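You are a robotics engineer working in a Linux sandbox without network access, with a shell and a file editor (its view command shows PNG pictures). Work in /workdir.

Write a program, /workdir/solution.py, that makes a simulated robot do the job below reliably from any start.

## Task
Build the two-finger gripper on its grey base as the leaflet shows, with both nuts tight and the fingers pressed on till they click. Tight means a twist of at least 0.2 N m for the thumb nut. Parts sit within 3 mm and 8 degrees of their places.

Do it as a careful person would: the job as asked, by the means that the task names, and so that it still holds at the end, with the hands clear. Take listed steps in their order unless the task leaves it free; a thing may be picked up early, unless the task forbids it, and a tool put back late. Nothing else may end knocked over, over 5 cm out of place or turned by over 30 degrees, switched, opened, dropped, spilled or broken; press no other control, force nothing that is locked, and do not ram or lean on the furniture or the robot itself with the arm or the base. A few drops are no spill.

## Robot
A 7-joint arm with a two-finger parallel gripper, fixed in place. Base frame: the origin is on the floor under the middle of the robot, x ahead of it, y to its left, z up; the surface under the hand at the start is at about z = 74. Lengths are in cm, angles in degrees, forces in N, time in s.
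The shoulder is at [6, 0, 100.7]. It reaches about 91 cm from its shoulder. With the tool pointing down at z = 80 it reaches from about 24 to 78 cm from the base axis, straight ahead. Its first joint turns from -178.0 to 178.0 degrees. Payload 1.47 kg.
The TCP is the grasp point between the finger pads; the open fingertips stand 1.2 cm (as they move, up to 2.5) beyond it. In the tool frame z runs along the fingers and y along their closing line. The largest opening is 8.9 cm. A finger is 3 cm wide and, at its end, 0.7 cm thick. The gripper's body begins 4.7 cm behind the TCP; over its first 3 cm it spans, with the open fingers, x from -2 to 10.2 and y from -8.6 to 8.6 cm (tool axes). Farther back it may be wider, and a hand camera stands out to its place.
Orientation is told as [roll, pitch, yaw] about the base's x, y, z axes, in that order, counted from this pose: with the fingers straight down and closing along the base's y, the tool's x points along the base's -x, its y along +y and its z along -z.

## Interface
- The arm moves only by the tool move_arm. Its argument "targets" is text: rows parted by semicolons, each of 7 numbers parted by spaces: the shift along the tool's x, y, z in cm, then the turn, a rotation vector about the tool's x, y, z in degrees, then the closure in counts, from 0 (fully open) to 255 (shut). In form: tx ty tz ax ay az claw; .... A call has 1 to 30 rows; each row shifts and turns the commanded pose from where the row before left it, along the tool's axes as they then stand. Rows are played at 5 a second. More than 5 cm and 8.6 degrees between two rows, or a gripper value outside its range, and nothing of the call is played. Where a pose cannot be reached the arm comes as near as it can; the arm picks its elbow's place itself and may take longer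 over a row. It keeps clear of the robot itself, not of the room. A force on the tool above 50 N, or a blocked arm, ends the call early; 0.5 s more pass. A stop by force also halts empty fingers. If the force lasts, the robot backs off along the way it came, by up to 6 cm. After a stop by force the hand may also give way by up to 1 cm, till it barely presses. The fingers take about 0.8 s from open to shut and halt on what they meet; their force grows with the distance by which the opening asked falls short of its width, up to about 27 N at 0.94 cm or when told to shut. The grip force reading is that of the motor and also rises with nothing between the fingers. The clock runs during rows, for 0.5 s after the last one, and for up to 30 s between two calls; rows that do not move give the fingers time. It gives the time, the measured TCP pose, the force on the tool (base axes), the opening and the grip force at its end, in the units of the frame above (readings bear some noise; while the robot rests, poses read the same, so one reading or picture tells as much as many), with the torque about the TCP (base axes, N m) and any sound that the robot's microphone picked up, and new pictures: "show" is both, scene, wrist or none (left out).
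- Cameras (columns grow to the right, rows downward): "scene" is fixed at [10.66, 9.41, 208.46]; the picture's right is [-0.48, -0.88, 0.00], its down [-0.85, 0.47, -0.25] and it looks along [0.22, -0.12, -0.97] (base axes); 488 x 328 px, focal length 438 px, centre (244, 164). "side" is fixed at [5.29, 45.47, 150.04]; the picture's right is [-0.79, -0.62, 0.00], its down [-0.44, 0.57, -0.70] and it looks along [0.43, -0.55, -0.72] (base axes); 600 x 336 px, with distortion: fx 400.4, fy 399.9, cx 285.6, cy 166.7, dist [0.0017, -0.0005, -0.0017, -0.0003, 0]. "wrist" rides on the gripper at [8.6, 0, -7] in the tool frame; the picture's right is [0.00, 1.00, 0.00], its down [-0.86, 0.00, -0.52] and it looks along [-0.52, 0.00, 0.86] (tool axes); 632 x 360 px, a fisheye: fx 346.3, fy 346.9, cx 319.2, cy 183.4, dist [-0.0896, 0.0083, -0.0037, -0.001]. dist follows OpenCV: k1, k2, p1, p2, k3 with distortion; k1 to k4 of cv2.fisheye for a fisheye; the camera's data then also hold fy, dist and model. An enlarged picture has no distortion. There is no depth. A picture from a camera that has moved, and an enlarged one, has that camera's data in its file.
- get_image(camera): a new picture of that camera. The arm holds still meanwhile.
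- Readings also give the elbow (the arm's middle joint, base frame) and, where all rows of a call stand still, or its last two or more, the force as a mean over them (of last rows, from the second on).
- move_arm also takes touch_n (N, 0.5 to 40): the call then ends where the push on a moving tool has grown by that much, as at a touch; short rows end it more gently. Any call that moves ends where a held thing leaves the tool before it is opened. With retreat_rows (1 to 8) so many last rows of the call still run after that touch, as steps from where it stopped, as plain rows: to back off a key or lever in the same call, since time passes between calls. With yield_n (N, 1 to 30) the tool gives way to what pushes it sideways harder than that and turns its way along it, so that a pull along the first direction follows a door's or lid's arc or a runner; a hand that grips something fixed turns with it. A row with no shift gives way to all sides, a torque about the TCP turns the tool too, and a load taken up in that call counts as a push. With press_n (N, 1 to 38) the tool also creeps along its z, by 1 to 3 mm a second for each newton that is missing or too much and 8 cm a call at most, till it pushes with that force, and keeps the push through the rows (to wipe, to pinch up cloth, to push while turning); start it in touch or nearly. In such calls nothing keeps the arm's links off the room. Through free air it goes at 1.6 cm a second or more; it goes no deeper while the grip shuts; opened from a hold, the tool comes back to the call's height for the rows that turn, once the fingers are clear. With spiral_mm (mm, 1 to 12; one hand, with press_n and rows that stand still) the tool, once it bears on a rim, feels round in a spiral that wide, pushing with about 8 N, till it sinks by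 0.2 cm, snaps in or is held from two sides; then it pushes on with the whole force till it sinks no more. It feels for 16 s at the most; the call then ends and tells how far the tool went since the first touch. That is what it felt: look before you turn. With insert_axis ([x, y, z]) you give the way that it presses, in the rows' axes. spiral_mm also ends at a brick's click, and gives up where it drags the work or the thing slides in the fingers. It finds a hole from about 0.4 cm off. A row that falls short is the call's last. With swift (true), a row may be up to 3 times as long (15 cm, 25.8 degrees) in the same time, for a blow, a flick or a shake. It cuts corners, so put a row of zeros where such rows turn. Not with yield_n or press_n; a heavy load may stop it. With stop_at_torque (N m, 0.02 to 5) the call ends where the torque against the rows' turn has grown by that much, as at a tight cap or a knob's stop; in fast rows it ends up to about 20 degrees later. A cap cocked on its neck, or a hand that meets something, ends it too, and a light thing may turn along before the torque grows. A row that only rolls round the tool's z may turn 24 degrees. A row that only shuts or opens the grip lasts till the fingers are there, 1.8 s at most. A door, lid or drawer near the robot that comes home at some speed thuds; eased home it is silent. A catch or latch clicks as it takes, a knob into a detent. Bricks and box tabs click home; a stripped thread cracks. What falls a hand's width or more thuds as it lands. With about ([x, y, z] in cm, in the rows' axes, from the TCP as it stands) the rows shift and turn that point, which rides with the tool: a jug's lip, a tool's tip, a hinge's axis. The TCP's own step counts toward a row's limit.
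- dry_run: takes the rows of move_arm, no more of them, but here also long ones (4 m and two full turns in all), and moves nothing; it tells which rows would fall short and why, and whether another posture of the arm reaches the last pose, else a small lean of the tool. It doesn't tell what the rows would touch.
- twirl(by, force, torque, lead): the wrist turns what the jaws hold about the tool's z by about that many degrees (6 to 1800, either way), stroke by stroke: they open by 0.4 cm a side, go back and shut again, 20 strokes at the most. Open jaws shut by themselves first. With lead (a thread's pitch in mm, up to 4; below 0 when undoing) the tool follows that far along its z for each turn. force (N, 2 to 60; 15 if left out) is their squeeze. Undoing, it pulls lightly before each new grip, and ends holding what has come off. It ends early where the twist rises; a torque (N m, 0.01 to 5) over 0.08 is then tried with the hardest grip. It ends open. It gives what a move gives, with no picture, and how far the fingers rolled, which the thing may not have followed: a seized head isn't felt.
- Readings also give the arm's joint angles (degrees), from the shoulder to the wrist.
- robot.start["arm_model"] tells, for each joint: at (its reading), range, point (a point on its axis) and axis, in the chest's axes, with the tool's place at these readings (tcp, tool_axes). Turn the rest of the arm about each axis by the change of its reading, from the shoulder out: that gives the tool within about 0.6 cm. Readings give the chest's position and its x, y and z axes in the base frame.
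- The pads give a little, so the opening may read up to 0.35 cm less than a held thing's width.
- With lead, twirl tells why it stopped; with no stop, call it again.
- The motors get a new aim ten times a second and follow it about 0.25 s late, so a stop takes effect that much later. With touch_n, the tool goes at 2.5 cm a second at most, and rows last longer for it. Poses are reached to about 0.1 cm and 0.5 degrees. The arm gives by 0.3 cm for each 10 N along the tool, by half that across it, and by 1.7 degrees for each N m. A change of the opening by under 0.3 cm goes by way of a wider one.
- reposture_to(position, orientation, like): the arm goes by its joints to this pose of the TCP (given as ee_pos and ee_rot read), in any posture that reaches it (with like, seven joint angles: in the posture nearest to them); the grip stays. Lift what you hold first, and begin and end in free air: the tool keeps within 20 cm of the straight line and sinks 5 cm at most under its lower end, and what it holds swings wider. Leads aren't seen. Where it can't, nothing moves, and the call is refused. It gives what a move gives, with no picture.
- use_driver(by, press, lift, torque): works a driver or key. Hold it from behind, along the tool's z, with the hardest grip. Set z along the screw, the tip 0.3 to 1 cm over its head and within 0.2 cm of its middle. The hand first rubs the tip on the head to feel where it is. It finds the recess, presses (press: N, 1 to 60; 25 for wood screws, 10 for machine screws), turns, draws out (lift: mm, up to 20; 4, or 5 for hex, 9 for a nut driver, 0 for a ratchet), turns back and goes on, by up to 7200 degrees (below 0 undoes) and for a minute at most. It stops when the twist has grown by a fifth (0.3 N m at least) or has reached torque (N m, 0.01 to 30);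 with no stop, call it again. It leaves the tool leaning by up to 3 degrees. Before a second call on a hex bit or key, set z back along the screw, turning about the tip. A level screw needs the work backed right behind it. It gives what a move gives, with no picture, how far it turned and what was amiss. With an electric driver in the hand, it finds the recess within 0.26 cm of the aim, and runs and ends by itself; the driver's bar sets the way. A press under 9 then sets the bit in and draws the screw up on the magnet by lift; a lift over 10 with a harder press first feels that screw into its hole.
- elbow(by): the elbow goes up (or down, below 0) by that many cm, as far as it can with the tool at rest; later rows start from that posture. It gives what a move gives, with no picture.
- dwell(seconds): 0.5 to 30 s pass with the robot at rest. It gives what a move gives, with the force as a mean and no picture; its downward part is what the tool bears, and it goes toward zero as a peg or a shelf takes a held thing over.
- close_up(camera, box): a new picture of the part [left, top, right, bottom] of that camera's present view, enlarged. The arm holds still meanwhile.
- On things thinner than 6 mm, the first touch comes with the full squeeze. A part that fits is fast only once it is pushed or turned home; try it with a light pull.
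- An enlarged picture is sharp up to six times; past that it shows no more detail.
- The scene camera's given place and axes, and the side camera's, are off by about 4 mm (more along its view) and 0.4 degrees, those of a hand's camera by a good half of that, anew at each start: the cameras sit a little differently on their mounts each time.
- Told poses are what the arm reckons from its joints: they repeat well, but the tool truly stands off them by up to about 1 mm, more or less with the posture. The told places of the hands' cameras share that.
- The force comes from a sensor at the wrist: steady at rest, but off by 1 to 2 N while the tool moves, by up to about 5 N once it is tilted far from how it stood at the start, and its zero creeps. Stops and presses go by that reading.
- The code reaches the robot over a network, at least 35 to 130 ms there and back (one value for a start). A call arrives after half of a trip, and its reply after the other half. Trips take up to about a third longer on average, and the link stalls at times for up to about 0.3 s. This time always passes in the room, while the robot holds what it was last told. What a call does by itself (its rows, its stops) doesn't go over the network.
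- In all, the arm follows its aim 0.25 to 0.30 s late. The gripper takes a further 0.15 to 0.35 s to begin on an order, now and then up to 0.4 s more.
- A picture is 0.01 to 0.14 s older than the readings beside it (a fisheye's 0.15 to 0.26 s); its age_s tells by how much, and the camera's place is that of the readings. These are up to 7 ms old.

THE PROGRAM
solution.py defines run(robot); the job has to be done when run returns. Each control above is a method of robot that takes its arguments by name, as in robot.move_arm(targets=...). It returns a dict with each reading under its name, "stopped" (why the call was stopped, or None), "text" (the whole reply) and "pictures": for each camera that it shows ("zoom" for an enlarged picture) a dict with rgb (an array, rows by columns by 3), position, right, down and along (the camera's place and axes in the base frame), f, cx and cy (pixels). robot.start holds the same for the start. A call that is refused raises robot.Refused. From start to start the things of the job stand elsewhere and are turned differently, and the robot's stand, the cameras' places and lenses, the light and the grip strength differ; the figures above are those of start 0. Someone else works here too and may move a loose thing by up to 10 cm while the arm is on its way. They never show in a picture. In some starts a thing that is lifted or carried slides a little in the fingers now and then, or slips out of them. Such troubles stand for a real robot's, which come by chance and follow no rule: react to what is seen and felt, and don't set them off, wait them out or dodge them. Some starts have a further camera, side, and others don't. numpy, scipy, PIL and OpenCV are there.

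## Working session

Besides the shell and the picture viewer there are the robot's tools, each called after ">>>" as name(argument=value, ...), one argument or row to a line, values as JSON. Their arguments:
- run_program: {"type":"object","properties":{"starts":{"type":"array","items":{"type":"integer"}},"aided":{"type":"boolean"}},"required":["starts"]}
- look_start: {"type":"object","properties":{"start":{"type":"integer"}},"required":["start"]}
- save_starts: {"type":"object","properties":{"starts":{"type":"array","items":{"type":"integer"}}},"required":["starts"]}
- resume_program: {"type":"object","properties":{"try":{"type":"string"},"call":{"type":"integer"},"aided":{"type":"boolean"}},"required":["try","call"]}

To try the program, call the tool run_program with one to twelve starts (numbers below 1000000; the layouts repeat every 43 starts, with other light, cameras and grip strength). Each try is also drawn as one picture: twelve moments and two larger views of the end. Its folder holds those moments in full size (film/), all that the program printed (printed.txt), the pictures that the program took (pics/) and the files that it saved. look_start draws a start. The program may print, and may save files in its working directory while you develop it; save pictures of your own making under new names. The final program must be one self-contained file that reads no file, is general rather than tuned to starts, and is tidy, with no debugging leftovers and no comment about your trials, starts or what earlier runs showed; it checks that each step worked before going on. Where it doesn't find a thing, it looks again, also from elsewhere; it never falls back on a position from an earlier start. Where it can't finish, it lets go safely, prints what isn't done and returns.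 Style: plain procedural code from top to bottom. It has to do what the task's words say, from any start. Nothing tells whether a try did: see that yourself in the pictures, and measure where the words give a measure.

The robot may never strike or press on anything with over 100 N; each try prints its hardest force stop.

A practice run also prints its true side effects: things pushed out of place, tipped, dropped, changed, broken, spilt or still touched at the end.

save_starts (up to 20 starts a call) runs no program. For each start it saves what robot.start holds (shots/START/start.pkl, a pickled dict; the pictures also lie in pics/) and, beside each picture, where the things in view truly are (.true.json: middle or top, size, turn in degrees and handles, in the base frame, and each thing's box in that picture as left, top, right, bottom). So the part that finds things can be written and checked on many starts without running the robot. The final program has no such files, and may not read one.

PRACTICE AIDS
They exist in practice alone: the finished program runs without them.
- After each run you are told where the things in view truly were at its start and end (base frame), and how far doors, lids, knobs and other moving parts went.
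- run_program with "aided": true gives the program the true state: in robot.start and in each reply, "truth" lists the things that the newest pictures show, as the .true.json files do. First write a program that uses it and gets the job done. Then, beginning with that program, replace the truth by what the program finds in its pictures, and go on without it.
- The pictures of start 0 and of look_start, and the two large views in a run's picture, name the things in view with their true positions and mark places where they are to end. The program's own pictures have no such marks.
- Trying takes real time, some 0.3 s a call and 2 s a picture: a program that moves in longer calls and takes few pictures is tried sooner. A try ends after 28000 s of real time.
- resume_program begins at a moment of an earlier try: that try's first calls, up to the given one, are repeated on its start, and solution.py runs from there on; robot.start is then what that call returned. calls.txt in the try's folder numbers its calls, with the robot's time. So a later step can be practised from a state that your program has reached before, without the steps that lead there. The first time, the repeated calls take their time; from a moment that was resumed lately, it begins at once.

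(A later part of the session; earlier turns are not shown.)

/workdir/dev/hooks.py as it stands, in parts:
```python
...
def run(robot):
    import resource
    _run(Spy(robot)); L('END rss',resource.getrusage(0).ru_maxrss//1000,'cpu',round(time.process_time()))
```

```bash
cd /workdir; for d in runs/020_*; do echo == $d; grep -h 'TROUBLE\|END\|REFUSED' $d/log.txt | cut -c1-150; done
```

```text
== runs/020_start0
[129 t236] TROUBLE the fingers don't close properly on the roller
[471 t999] END rss 333 cpu 42
== runs/020_start1
[180 t341] TROUBLE the slide has slipped out of the fingers
[224 t420] TROUBLE the nut has slipped out of the fingers
[461 t966] END rss 380 cpu 38
== runs/020_start2
[213 t413] TROUBLE the fingers don't close properly on the cover
[220 t422] TROUBLE the cover is out of reach
[227 t432] TROUBLE the cover is out of reach
[234 t442] TROUBLE the cover is out of reach
[241 t452] TROUBLE the cover is out of reach
[242 t456] END rss 338 cpu 39
== runs/020_start4
[207 t379] TROUBLE the fingers don't close properly on the cover
[221 t405] TROUBLE the fingers don't close properly on the cover
[468 t965] END rss 318 cpu 41
== runs/020_start5
[105 t186] TROUBLE the case has slipped out of the fingers
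[463 t984] END rss 345 cpu 40
== runs/020_start6
[328 t671] TROUBLE the fingers don't close properly on the nut
[494 t1064] END rss 374 cpu 40
== runs/020_start7
[105 t186] TROUBLE the fingers don't close properly on the case
[453 t942] END rss 328 cpu 38
== runs/020_start8
[102 t180] TROUBLE the motor has slipped out of the fingers
[192 t348] TROUBLE the slide has slipped out of the fingers
[485 t1004] END rss 325 cpu 41
```

```bash
cd /workdir
cat > dev/ctx.sh <<'E'
#!/bin/bash
# ctx.sh run before after : log round each TROUBLE
grep -v 'plan_grasp\|move 1 ' /workdir/runs/$1/log.txt | grep -B${2:-8} -A${3:-6} TROUBLE | sed 's/ q3.*q7 [-0-9]*//; s/ M \[[^]]*\]//; s/{.touch_n.: \([0-9.]*\)}/T\1/' | cut -c1-170
E
chmod +x dev/ctx.sh; for s in 1 5 8; do echo "=== $s"; dev/ctx.sh 020_start$s 7 9; done
```

```text
=== 1
[176 t331]    -> 26.93 -16.99 4.49 | 0.0 0.0 158.8 (0.81, (-1.1480000000000001, 0.25, 1.9), True) stretch 43.6
[177 t335]   . move 9 T6 26.94 -16.99 6.86 F [0.23, 0.12, -0.33] w 2.12 g 0.0 
[178 t337]   . move 10 T5 26.97 -16.98 4.48 F [0.02, 0.23, -0.51] w 2.12 g 0.0 
[179 t339]   . move 2  26.98 -16.98 4.48 F [0.33, 0.3, -0.42] w 0.8 g 27.8 
[179 t339] build_in
[179 t339] line_up 1 0
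[180 t341]   . move 8  26.99 -16.92 14.77 F [-1.05, -0.2, 0.13] w 0.0 g 20.1 stopped in row 8: the held thing left the tool
[180 t341] TROUBLE the slide has slipped out of the fingers
[180 t341] TRUTH slide [ 26.21 -16.91   1.62] yaw 150.2 tilt 0 [74.0, 77.2]
[180 t341] TRUTH slide [-1.14  1.82  6.82] yaw 0.2 tilt 0 [79.1, 82.4]
[181 t342]   . move 3  26.99 -16.94 14.76 F [0.1, 0.43, -0.71] w 0.0 g 20.7 
[181 t342] find_again slide
[182 t344]   . repo   27.03 -15.80 19.96 F [0.3, 0.5, 0.0] w 0.0 g 20.1 
[185 t347]   . repo   26.30 -15.16 19.89 F [0.5, -0.1, -0.5] w 0.0 g 20.4 
[187 t348] take slide
[187 t348]    -> 27.04 -17.72 4.40 | 0.0 0.0 150.1 (0.81, (-1.1480000000000001, 0.25, 1.9), True) stretch 43.1
[188 t352]   . repo   26.98 -17.66 12.96 F [-0.3, -0.1, -0.6] w 0.0 g 21.2 
--
[220 t409]    -> 7.24 -10.41 3.54 | -0.0 -0.0 -134.8 (2.55, (0, 0, 1.0), True) stretch 39.1
[221 t413]   . move 10 T6 7.24 -10.40 5.97 F [0.16, 0.17, -0.2] w 3.88 g 0.0 
[222 t416]   . move 11 T5 7.22 -10.36 3.56 F [0.21, 0.37, -0.46] w 3.88 g 0.0 
[223 t417]   . move 2  7.22 -10.37 3.55 F [0.13, 0.02, -0.51] w 2.6 g 28.7 
[223 t417] build_in
[223 t417] line_up 1 0
[224 t420]   . move 8  7.20 -10.43 13.96 F [0.0, 0.18, -0.22] w 0.0 g 21.7 stopped in row 8: the held thing left the tool
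[224 t420] TROUBLE the nut has slipped out of the fingers
[224 t420] TRUTH nut [-16.72 -10.45   1.24] yaw 47.2 tilt 0 [74.0, 76.4]
[224 t420] TRUTH nut [  7.82 -10.99   1.24] yaw -70.8 tilt 0 [74.0, 76.4]
[225 t421]   . move 3  7.20 -10.43 13.96 F [0.37, 0.15, -0.28] w 0.0 g 22.0 
[225 t421] find_again nut
[226 t422]   . repo   8.84 -8.68 19.82 F [0.2, -0.1, 0.4] w 0.0 g 22.1 
[229 t426]   . repo   6.97 -8.00 19.76 F [0.4, 0.0, -0.8] w 0.0 g 22.0 
[231 t426] take nut
[231 t426]    -> 7.76 -11.10 3.44 | -0.0 -0.0 -134.8 (2.55, (0, 0, 1.0), True) stretch 38.6
[232 t429]   . repo   7.76 -11.11 12.99 F [0.1, 0.5, -0.4] w 0.0 g 22.0 
=== 5
[101 t174]    -> -18.09 8.56 2.57 | 0.0 0.0 -35.7 (5.66, (0, 0, 0.35), True) stretch 55.9
[102 t179]   . move 10 T6 -18.11 8.55 5.32 F [-0.41, 0.15, -0.27] w 6.93 g 0.1 
[103 t182]   . move 12 T5 -18.13 8.58 2.54 F [-0.4, 0.12, -0.17] w 6.93 g 0.1 
[104 t184]   . move 2  -18.14 8.58 2.56 F [-0.37, 0.07, -0.11] w 5.67 g 27.9 
[104 t184] build_in
[104 t184] line_up 0 0
[105 t186]   . move 7  -18.11 8.55 12.43 F [-0.33, -0.24, -0.01] w 0.0 g 23.2 stopped in row 7: the held thing left the tool
[105 t186] TROUBLE the case has slipped out of the fingers
[105 t186] TRUTH case [-18.09   8.63   1.01] yaw 143.8 tilt 0 [74.0, 75.8]
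[106 t187]   . move 3  -18.10 8.57 12.54 F [-0.29, 0.15, -0.37] w 0.0 g 22.8 
[106 t187] find_again case
[107 t190]   . repo   -18.80 6.54 19.92 F [0.5, 0.1, 0.2] w 0.0 g 22.8 
[110 t194]   . repo   -16.91 6.78 19.93 F [-0.8, -0.1, -0.8] w 0.0 g 23.1 
[112 t195] take case
[112 t195]    -> -18.04 8.60 2.52 | 0.0 0.0 -36.2 (5.66, (0, 0, 0.35), True) stretch 56.0
[113 t198]   . repo   -18.09 8.63 12.53 F [-0.2, 0.3, -0.1] w 0.0 g 22.7 
[114 t199]   . move 2  -18.05 8.62 12.53 F [-0.31, 0.14, -0.35] w 6.95 g 0.0 
=== 8
[98 t168]    -> 21.70 -6.45 4.06 | -0.0 -0.0 -119.6 (4.22, (0, 0, 1.6), True) stretch 49.2
[99 t171]   . move 6 T6 21.74 -6.46 9.07 F [-0.16, -0.05, -0.12] w 5.52 g 0.0 
[100 t175]   . move 19 T5 21.74 -6.41 3.99 F [-0.02, -0.17, -0.15] w 5.52 g 0.1 
[101 t177]   . move 2  21.74 -6.41 4.00 F [-0.12, -0.12, -0.01] w 4.15 g 27.6 
[101 t177] build_in
[101 t177] line_up 0 180
[102 t180]   . move 7  21.67 -6.41 13.89 F [-0.38, -0.2, 0.04] w 0.0 g 22.5 stopped in row 7: the held thing left the tool
[102 t180] TROUBLE the motor has slipped out of the fingers
[102 t180] TRUTH motor [21.03 -4.31  2.9 ] yaw -178.9 tilt 0 [74.0, 79.5]
[103 t181]   . move 3  21.67 -6.40 13.89 F [-0.13, -0.09, -0.14] w 0.0 g 22.4 
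[103 t181] find_again motor
[104 t182]   . repo   21.41 -6.62 20.01 F [-0.6, -0.6, 0.0] w 0.0 g 22.7 
[107 t186]   . repo   21.62 -6.72 20.00 F [-0.6, 0.2, 0.6] w 0.0 g 22.8 
[109 t186] take motor
[109 t186]    -> 21.00 -4.25 4.07 | -0.0 -0.0 -179.4 (4.22, (0, 0, 1.6), True) stretch 51.1
[110 t190]   . repo   21.01 -4.23 12.57 F [0.1, -0.1, 0.0] w 0.0 g 22.7 
[111 t192]   . move 2  20.99 -4.23 12.57 F [-0.12, -0.24, -0.04] w 5.52 g 0.0 
--
[188 t339]   . move 8 T6 5.43 -15.80 6.80 F [0.36, -0.19, -0.17] w 2.11 g 0.1 
[189 t341]   . move 10 T5 5.43 -15.77 4.56 F [0.36, -0.37, -0.22] w 2.11 g 0.1 
[190 t343]   . move 2  5.43 -15.77 4.57 F [0.34, -0.51, -0.13] w 0.79 g 28.0 
[190 t343] build_in
[190 t343] line_up 1 0
[191 t345]   . move 7  5.51 -15.81 14.49 F [0.21, -0.38, -1.04] w 0.79 g 27.8 
[192 t348]   . repo   2.91 -3.72 14.65 F [-0.2, -0.6, -0.8] w 0.0 g 20.9 heard: thud / stopped: the held thing left the tool
[192 t348] TROUBLE the slide has slipped out of the fingers
[192 t348] TRUTH slide [ 4.54 -8.35  1.7 ] yaw 102.1 tilt 0 [74.0, 77.2]
[192 t348] TRUTH slide [ 32.26 -10.44   1.7 ] yaw 75.1 tilt 0 [74.0, 77.2]
[193 t349]   . move 3  2.91 -3.70 14.78 F [0.39, -0.19, -0.18] w 0.0 g 20.9 
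[193 t349] find_again slide
[194 t352]   . repo   7.87 -12.49 19.79 F [0.4, -0.1, -0.4] w 0.0 g 20.7 
[197 t355]   . repo   5.31 -12.33 19.72 F [0.5, -0.1, 0.3] w 0.0 g 20.5 
[199 t356] take slide
[199 t356]    -> 4.54 -9.36 4.43 | 0.0 0.0 -77.5 (0.81, (-1.1480000000000001, 0.25, 1.9), True) stretch 43.1
[200 t358]   . repo   4.57 -9.32 12.52 F [0.2, 0.0, -0.1] w 0.0 g 20.7 
```

```bash
cd /workdir && for s in 0 4 6 7; do echo "=== $s"; dev/ctx.sh 020_start$s 7 7; done; echo === 2; dev/ctx.sh 020_start2 9 9 | head -40
```

```text
=== 0
[124 t226]   . move 2  -24.07 -14.49 12.52 F [-0.05, 0.04, 0.08] w 3.24 g 0.0 
[125 t226]    search roller v 33 [0.74, 0.74, 0.74, 0.25] [ 0.01 -0.01  0.04]
[125 t226]    -> -24.05 -14.44 2.87 | 0.0 0.0 -59.8 (1.86, (0, 0, 0.22), True) stretch 25.7
[126 t230]   . move 10 T6 -24.04 -14.46 4.82 F [-0.09, 0.03, 0.16] w 3.24 g 0.0 
[127 t233]   . move 9 T5 -24.04 -14.45 2.90 F [-0.12, 0.03, 0.14] w 3.24 g 0.1 
[128 t234]   . move 2  -24.05 -14.44 2.91 F [-0.18, 0.08, 0.24] w 0.0 g 21.9 
[129 t236]   . move 2  -24.05 -14.44 2.91 F [-0.2, 0.09, 0.23] w 3.2 g 0.1 
[129 t236] TROUBLE the fingers don't close properly on the roller
[129 t236] TRUTH case [-0.07  0.02  5.62] yaw 0.2 tilt 0 [78.7, 80.4]
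[130 t238]   . move 7  -24.03 -14.47 12.57 F [-0.38, -0.04, 0.24] w 3.2 g 0.1 
[130 t238] find_again roller
[131 t240]   . repo   -24.59 -8.41 19.04 F [-0.2, 0.1, 0.0] w 3.2 g 0.0 
[134 t242]   . repo   -29.01 -11.02 19.04 F [-0.1, 0.0, 0.0] w 3.2 g 0.0 
[136 t243] take roller
[136 t243]    -> -30.45 -11.43 2.80 | 0.0 0.0 -74.8 (1.86, (0, 0, 0.22), True) stretch 31.8
=== 4
[202 t368]   . move 2  27.50 -6.67 12.96 F [-0.16, -0.3, -0.21] w 7.03 g 0.0 
[203 t368]    search cover v 46 [0.78, 0.1, 0.1] [-0.12  0.03 -0.05]
[203 t368]    -> 27.40 -6.76 2.28 | 0.0 0.0 -46.3 (5.71, (0, 0, -0.25), True) stretch 55.9
[204 t373]   . move 12 T6 27.42 -6.76 3.85 F [-0.15, -0.18, -0.3] w 7.03 g 0.0 
[205 t375]   . move 8 T5 27.45 -6.76 2.28 F [0.14, -0.25, -0.29] w 7.03 g 0.1 
[206 t377]   . move 2  27.53 -6.59 2.83 F [-0.78, -0.12, 4.85] w 0.0 g 18.3 
[207 t379]   . move 2  27.51 -6.62 2.78 F [0.07, -0.18, -0.09] w 7.03 g 0.0 
[207 t379] TROUBLE the fingers don't close properly on the cover
[207 t379] TRUTH cover [30.39 -3.78  0.21] yaw -46.1 tilt 0 [74.0, 74.4]
[208 t381]   . move 8  27.42 -6.71 12.93 F [-0.11, -0.17, -0.11] w 7.03 g 0.0 
[208 t381] find_again cover
[209 t385]   . repo   25.52 -7.99 19.76 F [0.0, -1.1, 0.0] w 7.03 g 0.1 
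[212 t388]   . repo   27.21 -9.02 19.82 F [-0.1, -0.7, 0.2] w 7.03 g 0.1 
[214 t389] take cover
[214 t389]    -> 30.35 -3.85 2.28 | 0.0 0.0 -46.1 (5.71, (0, 0, -0.25), True) stretch 60.0
--
[216 t393]   . move 2  30.31 -3.86 13.00 F [0.15, -0.39, -0.22] w 7.03 g 0.1 
[217 t393]    search cover v 49 [0.78, 0.11, 0.11] [-0.05  0.04 -0.08]
[217 t393]    -> 30.28 -3.85 2.28 | 0.0 0.0 -46.1 (5.71, (0, 0, -0.25), True) stretch 60.0
[218 t398]   . move 12 T6 30.34 -3.85 3.86 F [-0.03, -0.41, -0.22] w 7.03 g 0.1 
[219 t400]   . move 8 T5 30.35 -3.83 2.31 F [0.05, -0.23, -0.25] w 7.03 g 0.0 
[220 t403]   . move 2  30.42 -3.74 2.82 F [-0.79, -0.28, 4.69] w 0.0 g 17.8 
[221 t405]   . move 2  30.42 -3.76 2.77 F [-0.12, -0.25, 0.19] w 7.08 g 0.1 
[221 t405] TROUBLE the fingers don't close properly on the cover
[221 t405] TRUTH cover [30.39 -3.78  0.21] yaw -46.1 tilt 0 [74.0, 74.4]
[222 t407]   . move 8  30.33 -3.87 12.98 F [-0.32, -0.27, -0.09] w 7.08 g 0.1 
[222 t407] find_again cover
[223 t410]   . repo   27.35 -5.64 19.61 F [-0.1, -1.2, -0.3] w 7.08 g 0.2 
[226 t414]   . repo   29.89 -7.26 19.63 F [-0.2, -0.8, -0.4] w 7.08 g 0.1 
[228 t415] take cover
[228 t415]    -> 30.32 -3.89 2.28 | 0.0 0.0 -46.1 (5.71, (0, 0, -0.25), True) stretch 60.0
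=== 6
[323 t660]   . move 2  -21.18 3.01 13.82 F [-0.57, 0.11, 0.38] w 3.89 g 0.0 
[324 t660]    search nut v 57 [0.68, 0.15, 0.11] [0.04 0.02 0.01]
[324 t660]    -> -21.13 3.04 3.59 | 0.0 0.0 -74.9 (2.55, (0, 0, 1.0), True) stretch 59.5
[325 t665]   . move 10 T6 -21.17 3.04 6.01 F [-0.68, 0.22, 0.39] w 3.89 g 0.1 
[326 t668]   . move 11 T5 -21.19 3.07 3.54 F [-0.63, 0.21, 0.36] w 3.89 g 0.1 
[327 t669]   . move 2  -21.20 3.06 3.54 F [-0.61, 0.31, 0.53] w 0.0 g 18.9 
[328 t671]   . move 2  -21.19 3.07 3.54 F [-0.62, 0.3, 0.64] w 3.89 g 0.1 
[328 t671] TROUBLE the fingers don't close properly on the nut
[328 t671] TRUTH nut [-30.24   4.9    1.31] yaw -156.9 tilt 0 [74.0, 76.4]
[328 t671] TRUTH nut [-5.7  -0.09  8.11] yaw 73.1 tilt 0 [80.8, 83.2]
[329 t673]   . move 8  -21.18 3.08 13.85 F [-0.72, 0.15, 0.88] w 3.89 g 0.1 
[329 t673] find_again nut
[330 t675]   . repo   -21.40 -0.17 19.74 F [-1.0, -0.5, 1.3] w 3.89 g 0.1 
[333 t679]   . repo   -18.84 0.74 19.76 F [-1.6, 0.3, 1.2] w 3.89 g 0.1 
[335 t680] take nut
=== 7
[100 t173]   . move 2  -18.58 8.33 12.53 F [0.47, -0.09, -0.07] w 6.91 g 0.1 
[101 t173]    search case v 27 [0.74, 0.16, 0.14] [-0.   -0.01 -0.01]
[101 t173]    -> -18.59 8.33 2.48 | -0.0 -0.0 -145.5 (5.66, (0, 0, 0.35), True) stretch 58.8
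[102 t178]   . move 10 T6 -18.55 8.30 5.27 F [0.29, -0.1, -0.02] w 6.91 g 0.1 
[103 t181]   . move 12 T5 -18.55 8.33 2.48 F [0.56, -0.28, -0.04] w 6.91 g 0.0 
[104 t183]   . move 2  -18.74 8.57 3.01 F [0.89, 0.31, 4.22] w 0.41 g 25.9 
[105 t186]   . move 2  -18.72 8.56 3.01 F [0.57, -0.18, 0.09] w 6.91 g 0.1 
[105 t186] TROUBLE the fingers don't close properly on the case
[105 t186] TRUTH motor [-0.06  0.06  3.87] yaw -180.0 tilt 0 [75.0, 80.5]
[106 t188]   . move 8  -18.60 8.36 12.54 F [0.53, -0.39, 0.07] w 6.91 g 0.1 
[106 t188] find_again case
[107 t189]   . repo   -18.89 5.30 19.79 F [0.3, -0.3, -0.1] w 6.91 g 0.1 
[110 t193]   . repo   -16.52 6.20 19.79 F [0.2, -0.5, -0.1] w 6.91 g 0.1 
[112 t194] take case
[112 t194]    -> -24.54 7.83 2.49 | -0.0 -0.0 -144.1 (5.66, (0, 0, 0.35), True) stretch 60.4
=== 2
[206 t396]    -> 16.69 9.37 3.03 | 9.8 15.6 -172.4 (5.71, (0, 0, -0.25), False) stretch 63.2
[207 t398]   . repo   16.67 9.27 13.29 F [-0.2, -0.6, 0.1] w 1.84 g 0.1 
[208 t401]   . move 2  16.66 9.38 13.41 F [-0.21, -0.55, 0.29] w 7.0 g 0.2 
[209 t401]    search cover v 48 [0.84, 0.1, 0.1] [-0.02 -0.01  0.04]
[209 t401]    -> 16.68 9.35 3.03 | 9.7 15.6 -172.4 (5.71, (0, 0, -0.25), False) stretch 63.1
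[210 t406]   . move 10 T6 16.69 9.30 5.57 F [-0.04, -0.51, 0.34] w 7.0 g 0.1 
[211 t409]   . move 11 T5 16.73 9.33 3.03 F [-0.03, -0.26, 0.23] w 7.0 g 0.0 
[212 t410]   . move 2  16.82 9.86 4.58 F [-0.34, -1.0, 3.55] w 0.72 g 6.4 stopped in row 2: the held thing left the tool
[213 t413]   . move 2  16.74 9.54 3.62 F [-0.25, -0.67, 1.41] w 7.08 g 0.1 
[213 t413] TROUBLE the fingers don't close properly on the cover
[213 t413] TRUTH slide [-1.21  1.8   6.85] yaw -0.2 tilt 0 [79.2, 82.4]
[213 t413] TRUTH slide [ 1.32 -1.61  6.85] yaw 179.8 tilt 0 [79.2, 82.4]
[214 t415]   . move 8  16.71 9.43 14.01 F [-0.3, -0.66, 0.19] w 7.08 g 0.0 
[214 t415] find_again cover
[215 t417]   . repo   13.11 5.18 19.16 F [0.2, -0.3, 2.0] w 7.08 g 0.0 
[218 t421]   . repo   17.82 4.19 19.16 F [-0.1, 0.1, 0.4] w 7.08 g 0.1 
[220 t422] take cover
[220 t422] TROUBLE the cover is out of reach
[220 t422] TRUTH slide [-1.21  1.8   6.85] yaw -0.2 tilt 0 [79.2, 82.4]
[220 t422] TRUTH slide [ 1.32 -1.61  6.85] yaw 179.8 tilt 0 [79.2, 82.4]
[221 t424]   . move 3  17.80 4.19 19.18 F [0.15, -0.24, 0.24] w 7.08 g 0.1 
[221 t424] find_again cover
[222 t427]   . repo   11.41 9.87 18.65 F [0.4, -0.2, 1.9] w 7.08 g 0.2 
[225 t431]   . repo   17.46 8.90 18.59 F [0.3, -0.3, 0.3] w 7.08 g 0.1 
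[227 t432] take cover
[227 t432] TROUBLE the cover is out of reach
[227 t432] TRUTH slide [-1.21  1.8   6.85] yaw -0.2 tilt 0 [79.2, 82.4]
[227 t432] TRUTH slide [ 1.32 -1.61  6.85] yaw 179.8 tilt 0 [79.2, 82.4]
[228 t435]   . move 3  17.44 8.90 18.60 F [0.01, -0.13, 0.16] w 7.08 g 0.2 
[228 t435] find_again cover
[229 t438]   . repo   11.46 9.80 18.63 F [0.3, -0.1, 1.8] w 7.08 g 0.1 
[232 t441]   . repo   17.43 8.73 18.66 F [-0.1, -0.3, 0.2] w 7.08 g 0.1 
[234 t442] take cover
[234 t442] TROUBLE the cover is out of reach
[234 t442] TRUTH slide [-1.21  1.8   6.85] yaw -0.2 tilt 0 [79.2, 82.4]
[234 t442] TRUTH slide [ 1.32 -1.61  6.85] yaw 179.8 tilt 0 [79.2, 82.4]
[235 t445]   . move 3  17.44 8.73 18.62 F [-0.19, -0.46, 0.51] w 7.08 g 0.0 
[235 t445] find_again cover
[236 t448]   . repo   11.41 9.74 18.67 F [0.3, 0.1, 2.0] w 7.08 g 0.0 
[239 t452]   . repo   17.42 8.79 18.63 F [0.0, -0.3, 0.1] w 7.08 g 0.0 
```

```bash
cd /workdir; wc -l src/*.py dev/*.py; ls runs | tail -20
```

```text
   12 src/00_head.py
   58 src/05_const.py
  153 src/10_geometry.py
   40 src/15_models.py
   90 src/20_arm.py
  143 src/30_vision.py
  105 src/35_search.py
  122 src/40_finding.py
  134 src/50_planning.py
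   83 src/60_handling.py
  141 src/62_building.py
   42 src/65_fasten.py
   70 src/70_run.py
   55 dev/bundle.py
   78 dev/bundle2.py
   23 dev/calib0.py
   37 dev/dims.py
    8 dev/geo.py
   74 dev/hooks.py
   33 dev/lib.py
   14 dev/reach.py
   26 dev/rect.py
   15 dev/show.py
   12 dev/t1.py
   17 dev/t2.py
   11 dev/t3.py
   20 dev/t_fit.py
   10 dev/truth.py
   13 dev/x2.py
    9 dev/x3.py
   22 dev/x4.py
   99 dev/xlib.py
 1769 total
009_start9
010_start3
010_start9
011_start3
012_start3
013_start3
014_start3
015_start3
016_start3
017_start3
018_start9
019_start9
020_start0
020_start1
020_start2
020_start4
020_start5
020_start6
020_start7
020_start8
```

```bash
cd /workdir; cat src/00_head.py src/05_const.py src/10_geometry.py src/15_models.py src/20_arm.py
```

```text
"""Builds the two-finger gripper kit on its base, in the leaflet's order.

Every part is found by fitting a model of its edges to pictures from the wrist camera.
Lengths are in cm, angles in degrees, forces in N.
"""
import cv2
import numpy as np
from numpy.linalg import inv, norm
from scipy import ndimage
from scipy.optimize import least_squares
from scipy.spatial.transform import Rotation

DOWN = np.diag([-1.0, 1.0, -1.0])
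SHOULDER = np.array([6.0, 0.0, 100.7])
HAND_LENGTH, WRIST_OFFSET, LONGEST_STRETCH = 24.7, 7.6, 64.2
OPEN = 8.88
TABLE_HEIGHT, STAND_HEIGHT, CELL = 74.0, 1.2, 0.25
STUD, POST = 5.6, -0.548

# Boxes (low corner, high corner) round one finger, from the middle of its pad's end, and round the hand's body.
FINGER = [((-1.5, 0, -2.1), (1.5, 0.7, 0)), ((-1.5, 0, -4.3), (1.5, 1.2, -2.1)),
          ((-1.7, 0, -5.2), (1.7, 1.7, -4.3)), ((-1.7, 0, -7.5), (1.7, 4.2, -5.2))]
BODY = [((-2.2, -5.5, -8), (2.2, 5.5, -4.7)), ((2.2, -3.5, -11), (10.4, 3.5, -4.7)), ((-5, -7, -20), (5, 7, -8))]

# Colours as log(red / green), log(blue / green).
TABLE, GREY, GOLD, RED, BLUE, BLACK = range(6)
CHROMA = [(TABLE, -0.36, -0.24), (GREY, 0.02, -0.04), (GOLD, 0.2, -0.8), (GOLD, 0.45, -1.1), (GOLD, 0.0, -0.9),
          (RED, 1.1, 0.0), (BLUE, -0.45, 0.7)]
COLOUR = dict(base=GREY, spacer=GREY, motor=GREY, case=GREY, roller=GREY, pinion=GOLD, slide=GREY, cover=BLUE,
              nut=GOLD, finger=GOLD, sleeve=RED)
# The turn about its upright after which a thing looks the same; 0 for round things.
PERIOD = dict(base=180, spacer=0, motor=90, case=180, roller=0, pinion=90, slide=360, cover=180,
              nut=0, finger=360, sleeve=180)

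COUNT = dict(spacer=2, motor=1, case=1, roller=2, pinion=1, slide=2, cover=1, nut=2, finger=2, sleeve=2)

# Where each kind of part belongs on the base (its twin sits half a turn round), in the leaflet's order:
# x, y, z, the height at which it meets the first thing on its way down, and the part that carries it.
SEATS = dict(spacer=(-STUD, 0, 0.95, 8.0, None), motor=(0, 0, 0.95, 1.65, None), case=(0, 0, 4.65, 8.0, None),
             roller=(-STUD, 0, 5.15, 8.0, None), pinion=(0, 0, 5.15, 6.45, "motor"),
             slide=(-1.257, 1.68, 5.15, 8.0, "pinion"), cover=(0, 0, 6.45, 8.35, None), nut=(-STUD, 0, 6.85, 8.0, None),
             finger=(-1.257 + POST, 0.958, 7.0, 8.35, "slide"), sleeve=(-1.257 + POST, -0.007, 11.17, 13.2, "finger"))

# Grips on an upright part: x, y, the fingertips' height, the hand's turns, the width gripped,
# the most that the hand may lean sideways, and whether the part can be built in from this grip.
ANY, ACROSS, ALONG = range(0, 360, 15), (0, 180), (90, 270)
GRIPS = dict(
    spacer=[(0, 0, 2.0, ANY, 1.6, 0, True)],
    motor=[(0, 0, 1.6, ACROSS + ALONG, 4.22, 0, True)],
    case=[(x, 0, 0.35, ACROSS, 5.66, 10, True) for x in (0, -1.5, 1.5)]
    + [(0, y, 0.75, ACROSS, 0.34, 22, False) for y in (-2.66, 2.66)],
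    roller=[(0, 0, 0.22, ANY, 1.86, 0, True)],
    pinion=[(0, 0, 1.28, ANY, 1.7, 0, True)],
    slide=[(POST - 0.6, 0.25, 1.9, ACROSS, 0.81, 0, True), (0, 0.25, 0.25, ALONG, 7.35, 0, False),
           (1.5, 0.03, 0.25, ACROSS, 1.41, 0, False), (-1.5, 0.03, 0.25, ACROSS, 1.41, 0, False)],
    cover=[(x, 0, -0.25, ACROSS, 5.71, 10, True) for x in (0, -1.2, 1.2)],
    nut=[(0, 0, 1.0, ANY, 2.55, 0, True)],
    finger=[(0, -0.965, 1.85, ACROSS, 1.61, 0, True), (0, -0.6, 1.85, ALONG, 0.8, 0, True)],
    sleeve=[(0, 0, 0.8, ACROSS, 2.3, 0, True), (0, 0, 0.8, ALONG, 1.5, 0, True)])
SPARE = 1.3
THREAD_LENGTH, TIGHT = 0.8, 0.2

state = {}
random = np.random.default_rng(0)


class Trouble(Exception):
    """A step has failed."""


# ---------------------------------------------------------------- poses

def pose(position=(0, 0, 0), rotation=None):
    T = np.eye(4)
    T[:3, 3] = position
    if rotation is not None:
        T[:3, :3] = rotation
    return T


def turn(x=0.0, y=0.0, z=0.0):
    return Rotation.from_rotvec([x, y, z], degrees=True).as_matrix()


def flat(x, y, z, yaw=0.0):
    return pose((x, y, z), turn(z=yaw))


def raised(T, by):
    return pose((0, 0, by)) @ T


def apply(T, points):
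    return np.asarray(points, float) @ T[:3, :3].T + T[:3, 3]


def wrap(angle, period=360.0):
    return (angle + period / 2) % period - period / 2


def yaw_of(T):
    return np.degrees(np.arctan2(T[1, 0] - T[0, 1], T[0, 0] + T[1, 1]))


def tilt_of(T):
    return np.degrees(np.arccos(np.clip(T[2, 2], -1, 1)))


def rotvec(R):
    return Rotation.from_matrix(R[:3, :3]).as_rotvec(degrees=True)


def nudge(T, step, pivot):
    """T shifted by step[:3] and turned by step[3:] (degrees) about the point pivot."""
    R = turn(*step[3:])
    return pose(pivot + step[:3] - R @ pivot, R) @ T


def grid(xs, ys):
    return np.array([(x, y) for x in xs for y in ys], float)


# ---------------------------------------------------------------- meshes

def box_corners(box):
    return np.array([(box[i][0], box[j][1], box[k][2]) for i, j, k in np.ndindex(2, 2, 2)])


def circle(r, x=0.0, y=0.0, n=28):
    a = np.arange(n) * 2 * np.pi / n
    r = r / np.cos(np.pi / n)
    return np.c_[x + r * np.cos(a), y + r * np.sin(a)]


def oblong(w, h, cut=0.0, x=0.0, y=0.0):
    quarter = [(w / 2, h / 2 - cut), (w / 2 - cut, h / 2)] if cut else [(w / 2, h / 2)]
    half = quarter + [(-a, b) for a, b in quarter[::-1]]
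    return np.array(half + [(-a, -b) for a, b in half]) + (x, y)


def mirrored(right, x=0.0):
    return np.array(list(right) + [(-a, b) for a, b in right[::-1]]) + (x, 0)


def inset(outline, by):
    along = np.roll(outline, -1, 0) - outline
    after = along[:, ::-1] * (-1, 1) / norm(along, axis=1)[:, None]
    before = np.roll(after, 1, 0)
    return outline + by * (after + before) / (1 + (after * before).sum(1))[:, None]


def prism(outline, z0, z1, bevel=0.0, holes=(), hole_bevel=0.0):
    """Faces (each a list of loops) of an upright prism whose upper edges are bevelled."""
    faces, bottom, top = [], [], []
    for loop, cut in [(outline, bevel)] + [(h[::-1], hole_bevel) for h in holes]:
        levels = [(z0, 0), (z1 - cut, 0), (z1, cut)] if cut else [(z0, 0), (z1, 0)]
        rings = [np.c_[inset(loop, by), np.full(len(loop), z)] for z, by in levels]
        for a, b in zip(rings, rings[1:]):
            faces += [[np.array([a[i - 1], a[i], b[i], b[i - 1]])] for i in range(len(loop))]
        bottom.append(rings[0][::-1])
        top.append(rings[-1])
    return faces + [bottom, top]


def mesh(spacing, *solids):
    """Face data for hiding, a box round each solid, and edge points with their two faces' normals."""
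    normals, corners, starts, ends, owner, boxes, edges = [], [], [], [], [], [], {}
    for number, solid in enumerate(solids):
        first = len(starts)
        for loops in solid:
            n = np.cross(loops[0], np.roll(loops[0], -1, 0)).sum(0)
            n = n / norm(n)
            for loop in loops:
                for a, b in zip(loop, np.roll(loop, -1, 0)):
                    starts.append(a)
                    ends.append(b)
                    owner.append(len(normals))
                    edges.setdefault((number, *sorted([tuple(a), tuple(b)])), []).append(n)
            normals.append(n)
            corners.append(loops[0][0])
        boxes.append((np.min(starts[first:], 0), np.max(starts[first:], 0)))
    samples = []
    for (_, a, b), (n1, n2) in edges.items():
        a, b = np.array(a), np.array(b)
        length = norm(b - a)
        count = max(1, int(length / spacing))
        for t in (np.arange(count) + 0.5) / count:
            samples.append([*(a + t * (b - a)), *((b - a) / length), *n1, *n2, length / count / spacing])
    s = np.array(samples)
    low, high = np.min(starts, 0), np.max(starts, 0)
    return dict(normals=np.array(normals), corners=np.array(corners), starts=np.array(starts),
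                ends=np.array(ends), owner=np.array(owner), boxes=boxes, low=low, high=high,
                middle=(low + high) / 2, radius=norm(high - low) / 2, templates={},
                points=s[:, :3], along=s[:, 3:6], n1=s[:, 6:9], n2=s[:, 9:12], share=s[:, 12])


def hidden(points, eye, shape, T):
    """Which of the points the shape at pose T hides from the eye."""
    inverse = inv(T)
    eye = apply(inverse, eye)
    rays = apply(inverse, points) - eye
    with np.errstate(divide="ignore", invalid="ignore"):
        t = np.sort([(shape["low"] - eye) / rays, (shape["high"] - eye) / rays], 0)
    near = np.flatnonzero((t[0].max(1) < t[1].min(1)) & (t[0].max(1) < 1) & (t[1].min(1) > 0))
    result = np.zeros(len(points), bool)
    height = ((shape["corners"] - eye) * shape["normals"]).sum(1)
    front = height < 0
    if not len(near) or not front.any():
        return result
    rays = rays[near]
    axes = np.linalg.svd((shape["middle"] - eye)[None])[2]
    use = front[shape["owner"]]
    p, a, b = [((v @ axes[1:].T) / (v @ axes[0])[:, None]).astype(np.float32)
               for v in (rays, shape["starts"][use] - eye, shape["ends"][use] - eye)]
    slope = (b[:, 0] - a[:, 0]) / (b[:, 1] - a[:, 1] + 1e-12)
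    cross = ((a[:, 1] > p[:, 1:]) != (b[:, 1] > p[:, 1:])) & (p[:, :1] < a[:, 0] + (p[:, 1:] - a[:, 1]) * slope)
    first = np.flatnonzero(np.diff(shape["owner"][use], prepend=-1))
    inside = np.logical_xor.reduceat(cross, first, axis=1)
    behind = rays @ shape["normals"][front].T < height[front] - 0.01
    result[near] = (inside & behind).any(1)
    return result


# ---------------------------------------------------------------- the kit

def make_shapes():
    """The things' shapes, each standing on its own origin."""
    sides, quarters = (-1, 1), grid((-1, 1), (-1, 1))
    stud_holes = [circle(0.425, STUD * s) for s in sides]
    tooth = np.array([0.946 - 0.154j, 1.156 - 0.149j, 1.403 - 0.053j])
    gear = (np.exp(1j * np.pi / 6 * np.arange(12))[:, None] * np.r_[tooth, tooth[::-1].conj()]).ravel()
    rack = [((k + 0.5) * np.pi / 5 + x, y) for k in range(6)
            for x, y in ((-0.222, -0.232), (-0.06, -0.68), (0.06, -0.68), (0.222, -0.232))]
    return dict(
        base=mesh(0.2, prism(oblong(15.58, 8.38, 0.79), 0, 0.95, 0, [circle(0.46, *q * (6.42, 3.0)) for q in quarters]),
                  prism(oblong(5.2, 5.2, 0.39), 0.95, 1.65, 0, [oblong(4.3, 4.3, 0.2)]),
                  *[prism(circle(0.397, STUD * s, 0, 20), 0.95, 8.0, 0.065) for s in sides]),
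        spacer=mesh(0.1, prism(circle(0.8), 0, 3.7, 0.05, [circle(0.43)], 0.1)),
        motor=mesh(0.1, prism(oblong(4.22, 4.22, 0.4), 0, 0.64), prism(oblong(4.21, 4.21, 0.54), 0.64, 2.75),
                   prism(oblong(4.22, 4.22, 0.4), 2.75, 3.55, 0.06),
                   *[prism(circle(0.234, *q * 1.555, 16), 3.55, 3.552, 0, [circle(0.136, *q * 1.555, 12)])
                     for q in quarters],
                   prism(circle(0.6), 3.55, 4.0), prism(oblong(0.8, 0.8), 4.0, 5.49, 0.1)),
        case=mesh(0.2, prism(oblong(14.04, 4.98), 0, 0.5, 0, [circle(0.785)] + stud_holes),
                  *[prism(oblong(14.04, 0.34, 0, 0, 2.66 * s), 0, 1.79) for s in sides]),
        roller=mesh(0.1, prism(circle(0.93), 0, 1.19, 0.05, [circle(0.43)], 0.1)),
        pinion=mesh(0.1, prism(np.c_[gear.real, gear.imag], 0, 1.14),
                    prism(circle(0.85), 1.14, 2.29, 0.1, [oblong(0.846, 0.846)])),
        slide=mesh(0.1, prism(mirrored(rack + [(rack[-1][0], 0.73)]), 0, 1.11),
                   prism(mirrored([(0.795, -0.175), (0.795, 0.73)], POST), 1.11, 1.78),
                   prism(mirrored([(0.404, -0.156), (0.6, 0.655)], POST), 1.78, 3.2, 0.105)),
        cover=mesh(0.2, prism(oblong(14.0, 5.71, 0.2), 0, 0.4, 0,
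                              [circle(0.886)] + stud_holes + [oblong(6.6, 1.08, 0, 0, 1.93 * s) for s in sides])),
        nut=mesh(0.1, prism(circle(0.88), 0, 1.2), prism(circle(1.26), 1.2, 2.4, 0, [circle(0.43)], 0.065)),
        finger=mesh(0.1, prism(mirrored([(0.4, -1.77), (0.955, 0.05), (0.955, 1.716)]), 0, 1.61, 0,
                               [mirrored([(0.412, 0.542), (0.641, 1.403)])]),
                    prism(mirrored([(0.4, -1.77), (0.4, -0.16)]), 1.61, 6.2, 0.12)),
        sleeve=mesh(0.1, prism(oblong(1.5, 2.3, 0.15), 0, 2.39, 0.15)))


SHAPES = make_shapes()


# ---------------------------------------------------------------- moving the arm

def note(reply):
    rotation = Rotation.from_euler("xyz", reply["ee_rot"], degrees=True).as_matrix() @ DOWN
    state.update(tool=pose(reply["ee_pos"], rotation), joints=reply["joint angles"], width=reply["width"],
                 twist=reply["ft_torque"][2], heard=state.get("heard", "") + str(reply.get("heard", "")))
    return reply


def facing(yaw, pitch=0.0, roll=0.0):
    """The tool's axes: pitch leans the fingers to the camera's side, roll to the side of its y."""
    return turn(z=yaw) @ DOWN @ turn(y=pitch) @ turn(x=-roll)


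def bearing(point):
    return np.degrees(np.arctan2(point[1] - SHOULDER[1], point[0] - SHOULDER[0]))


def wrist_place(T):
    return T[:3, 3] - HAND_LENGTH * T[:3, 2]


def wrist_roll(T):
    """About what the last joint reads at the tool pose T, with the elbow up."""
    return wrap(bearing(wrist_place(T)) + 180 - yaw_of(T[:3, :3] @ DOWN))


def stretch(T):
    """The distance from shoulder to wrist that the tool pose T calls for."""
    v = wrist_place(T) - SHOULDER
    along = v @ T[:3, 2]
    return np.hypot(along, norm(v - along * T[:3, 2]) - WRIST_OFFSET)


def fingertips(width):
    """How far beyond the TCP the fingers end at this opening."""
    return np.sqrt(5.5 ** 2 - (width / 2 - 0.9) ** 2) - 2.96


def hand_boxes(width):
    """The hand's boxes in the tool frame, each as its eight corners."""
    tip = np.array([0, width / 2, fingertips(width)])
    boxes = [(np.array(box) + tip) * (1, side, 1) for box in FINGER for side in (-1, 1)] + BODY
    return np.array([box_corners(box) for box in boxes])


def play(rows, **options):
    for first in range(0, len(rows), 30):
        text = "; ".join(" ".join(f"{v:.4f}" for v in row) + f" {state['claw']}" for row in rows[first:first + 30])
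        reply = note(state["robot"].move_arm(targets=text, **options))
        if reply["stopped"]:
            break
    return reply


def go(goal, step=3.0, **options):
    """In a straight line to the tool pose goal. Returns the last reply."""
    start = state["aim"]
    shift, by = goal[:3, 3] - start[:3, 3], rotvec(inv(start) @ goal)
    count = int(max(1, np.ceil(norm(shift) / step), np.ceil(norm(by) / 6)))
    rows = [[*(shift / count @ start[:3, :3] @ turn(*by * i / count)), *by / count] for i in range(count)]
    reply = play(rows + [[0] * 6] * 2, **options)
    state["aim"] = pose(state["tool"][:3, 3], goal[:3, :3]) if reply["stopped"] else goal
    return reply


def travel(goal):
    """By the joints to a tool pose in free air, elbow up. Tells whether the tool got there."""
    q = state["joints"]
    like = [bearing(wrist_place(goal)), q[1], 0, q[3], 0, q[5], wrist_roll(goal)]
    angles = Rotation.from_matrix(goal[:3, :3] @ DOWN).as_euler("xyz", degrees=True)
    try:
        note(state["robot"].reposture_to(position=goal[:3, 3].tolist(), orientation=angles.tolist(),
                                         like=[float(v) for v in like]))
    except state["robot"].Refused:
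        return False
    arrived = norm(state["tool"][:3, 3] - goal[:3, 3]) < 1
    state["aim"] = goal if arrived else state["tool"]
    return arrived


def claw_for(width):
    return int(np.clip(round((OPEN - width) / 0.035), 0, 255))


def set_opening(width):
    state["claw"] = claw_for(width)
    play([[0] * 6] * 2)
```

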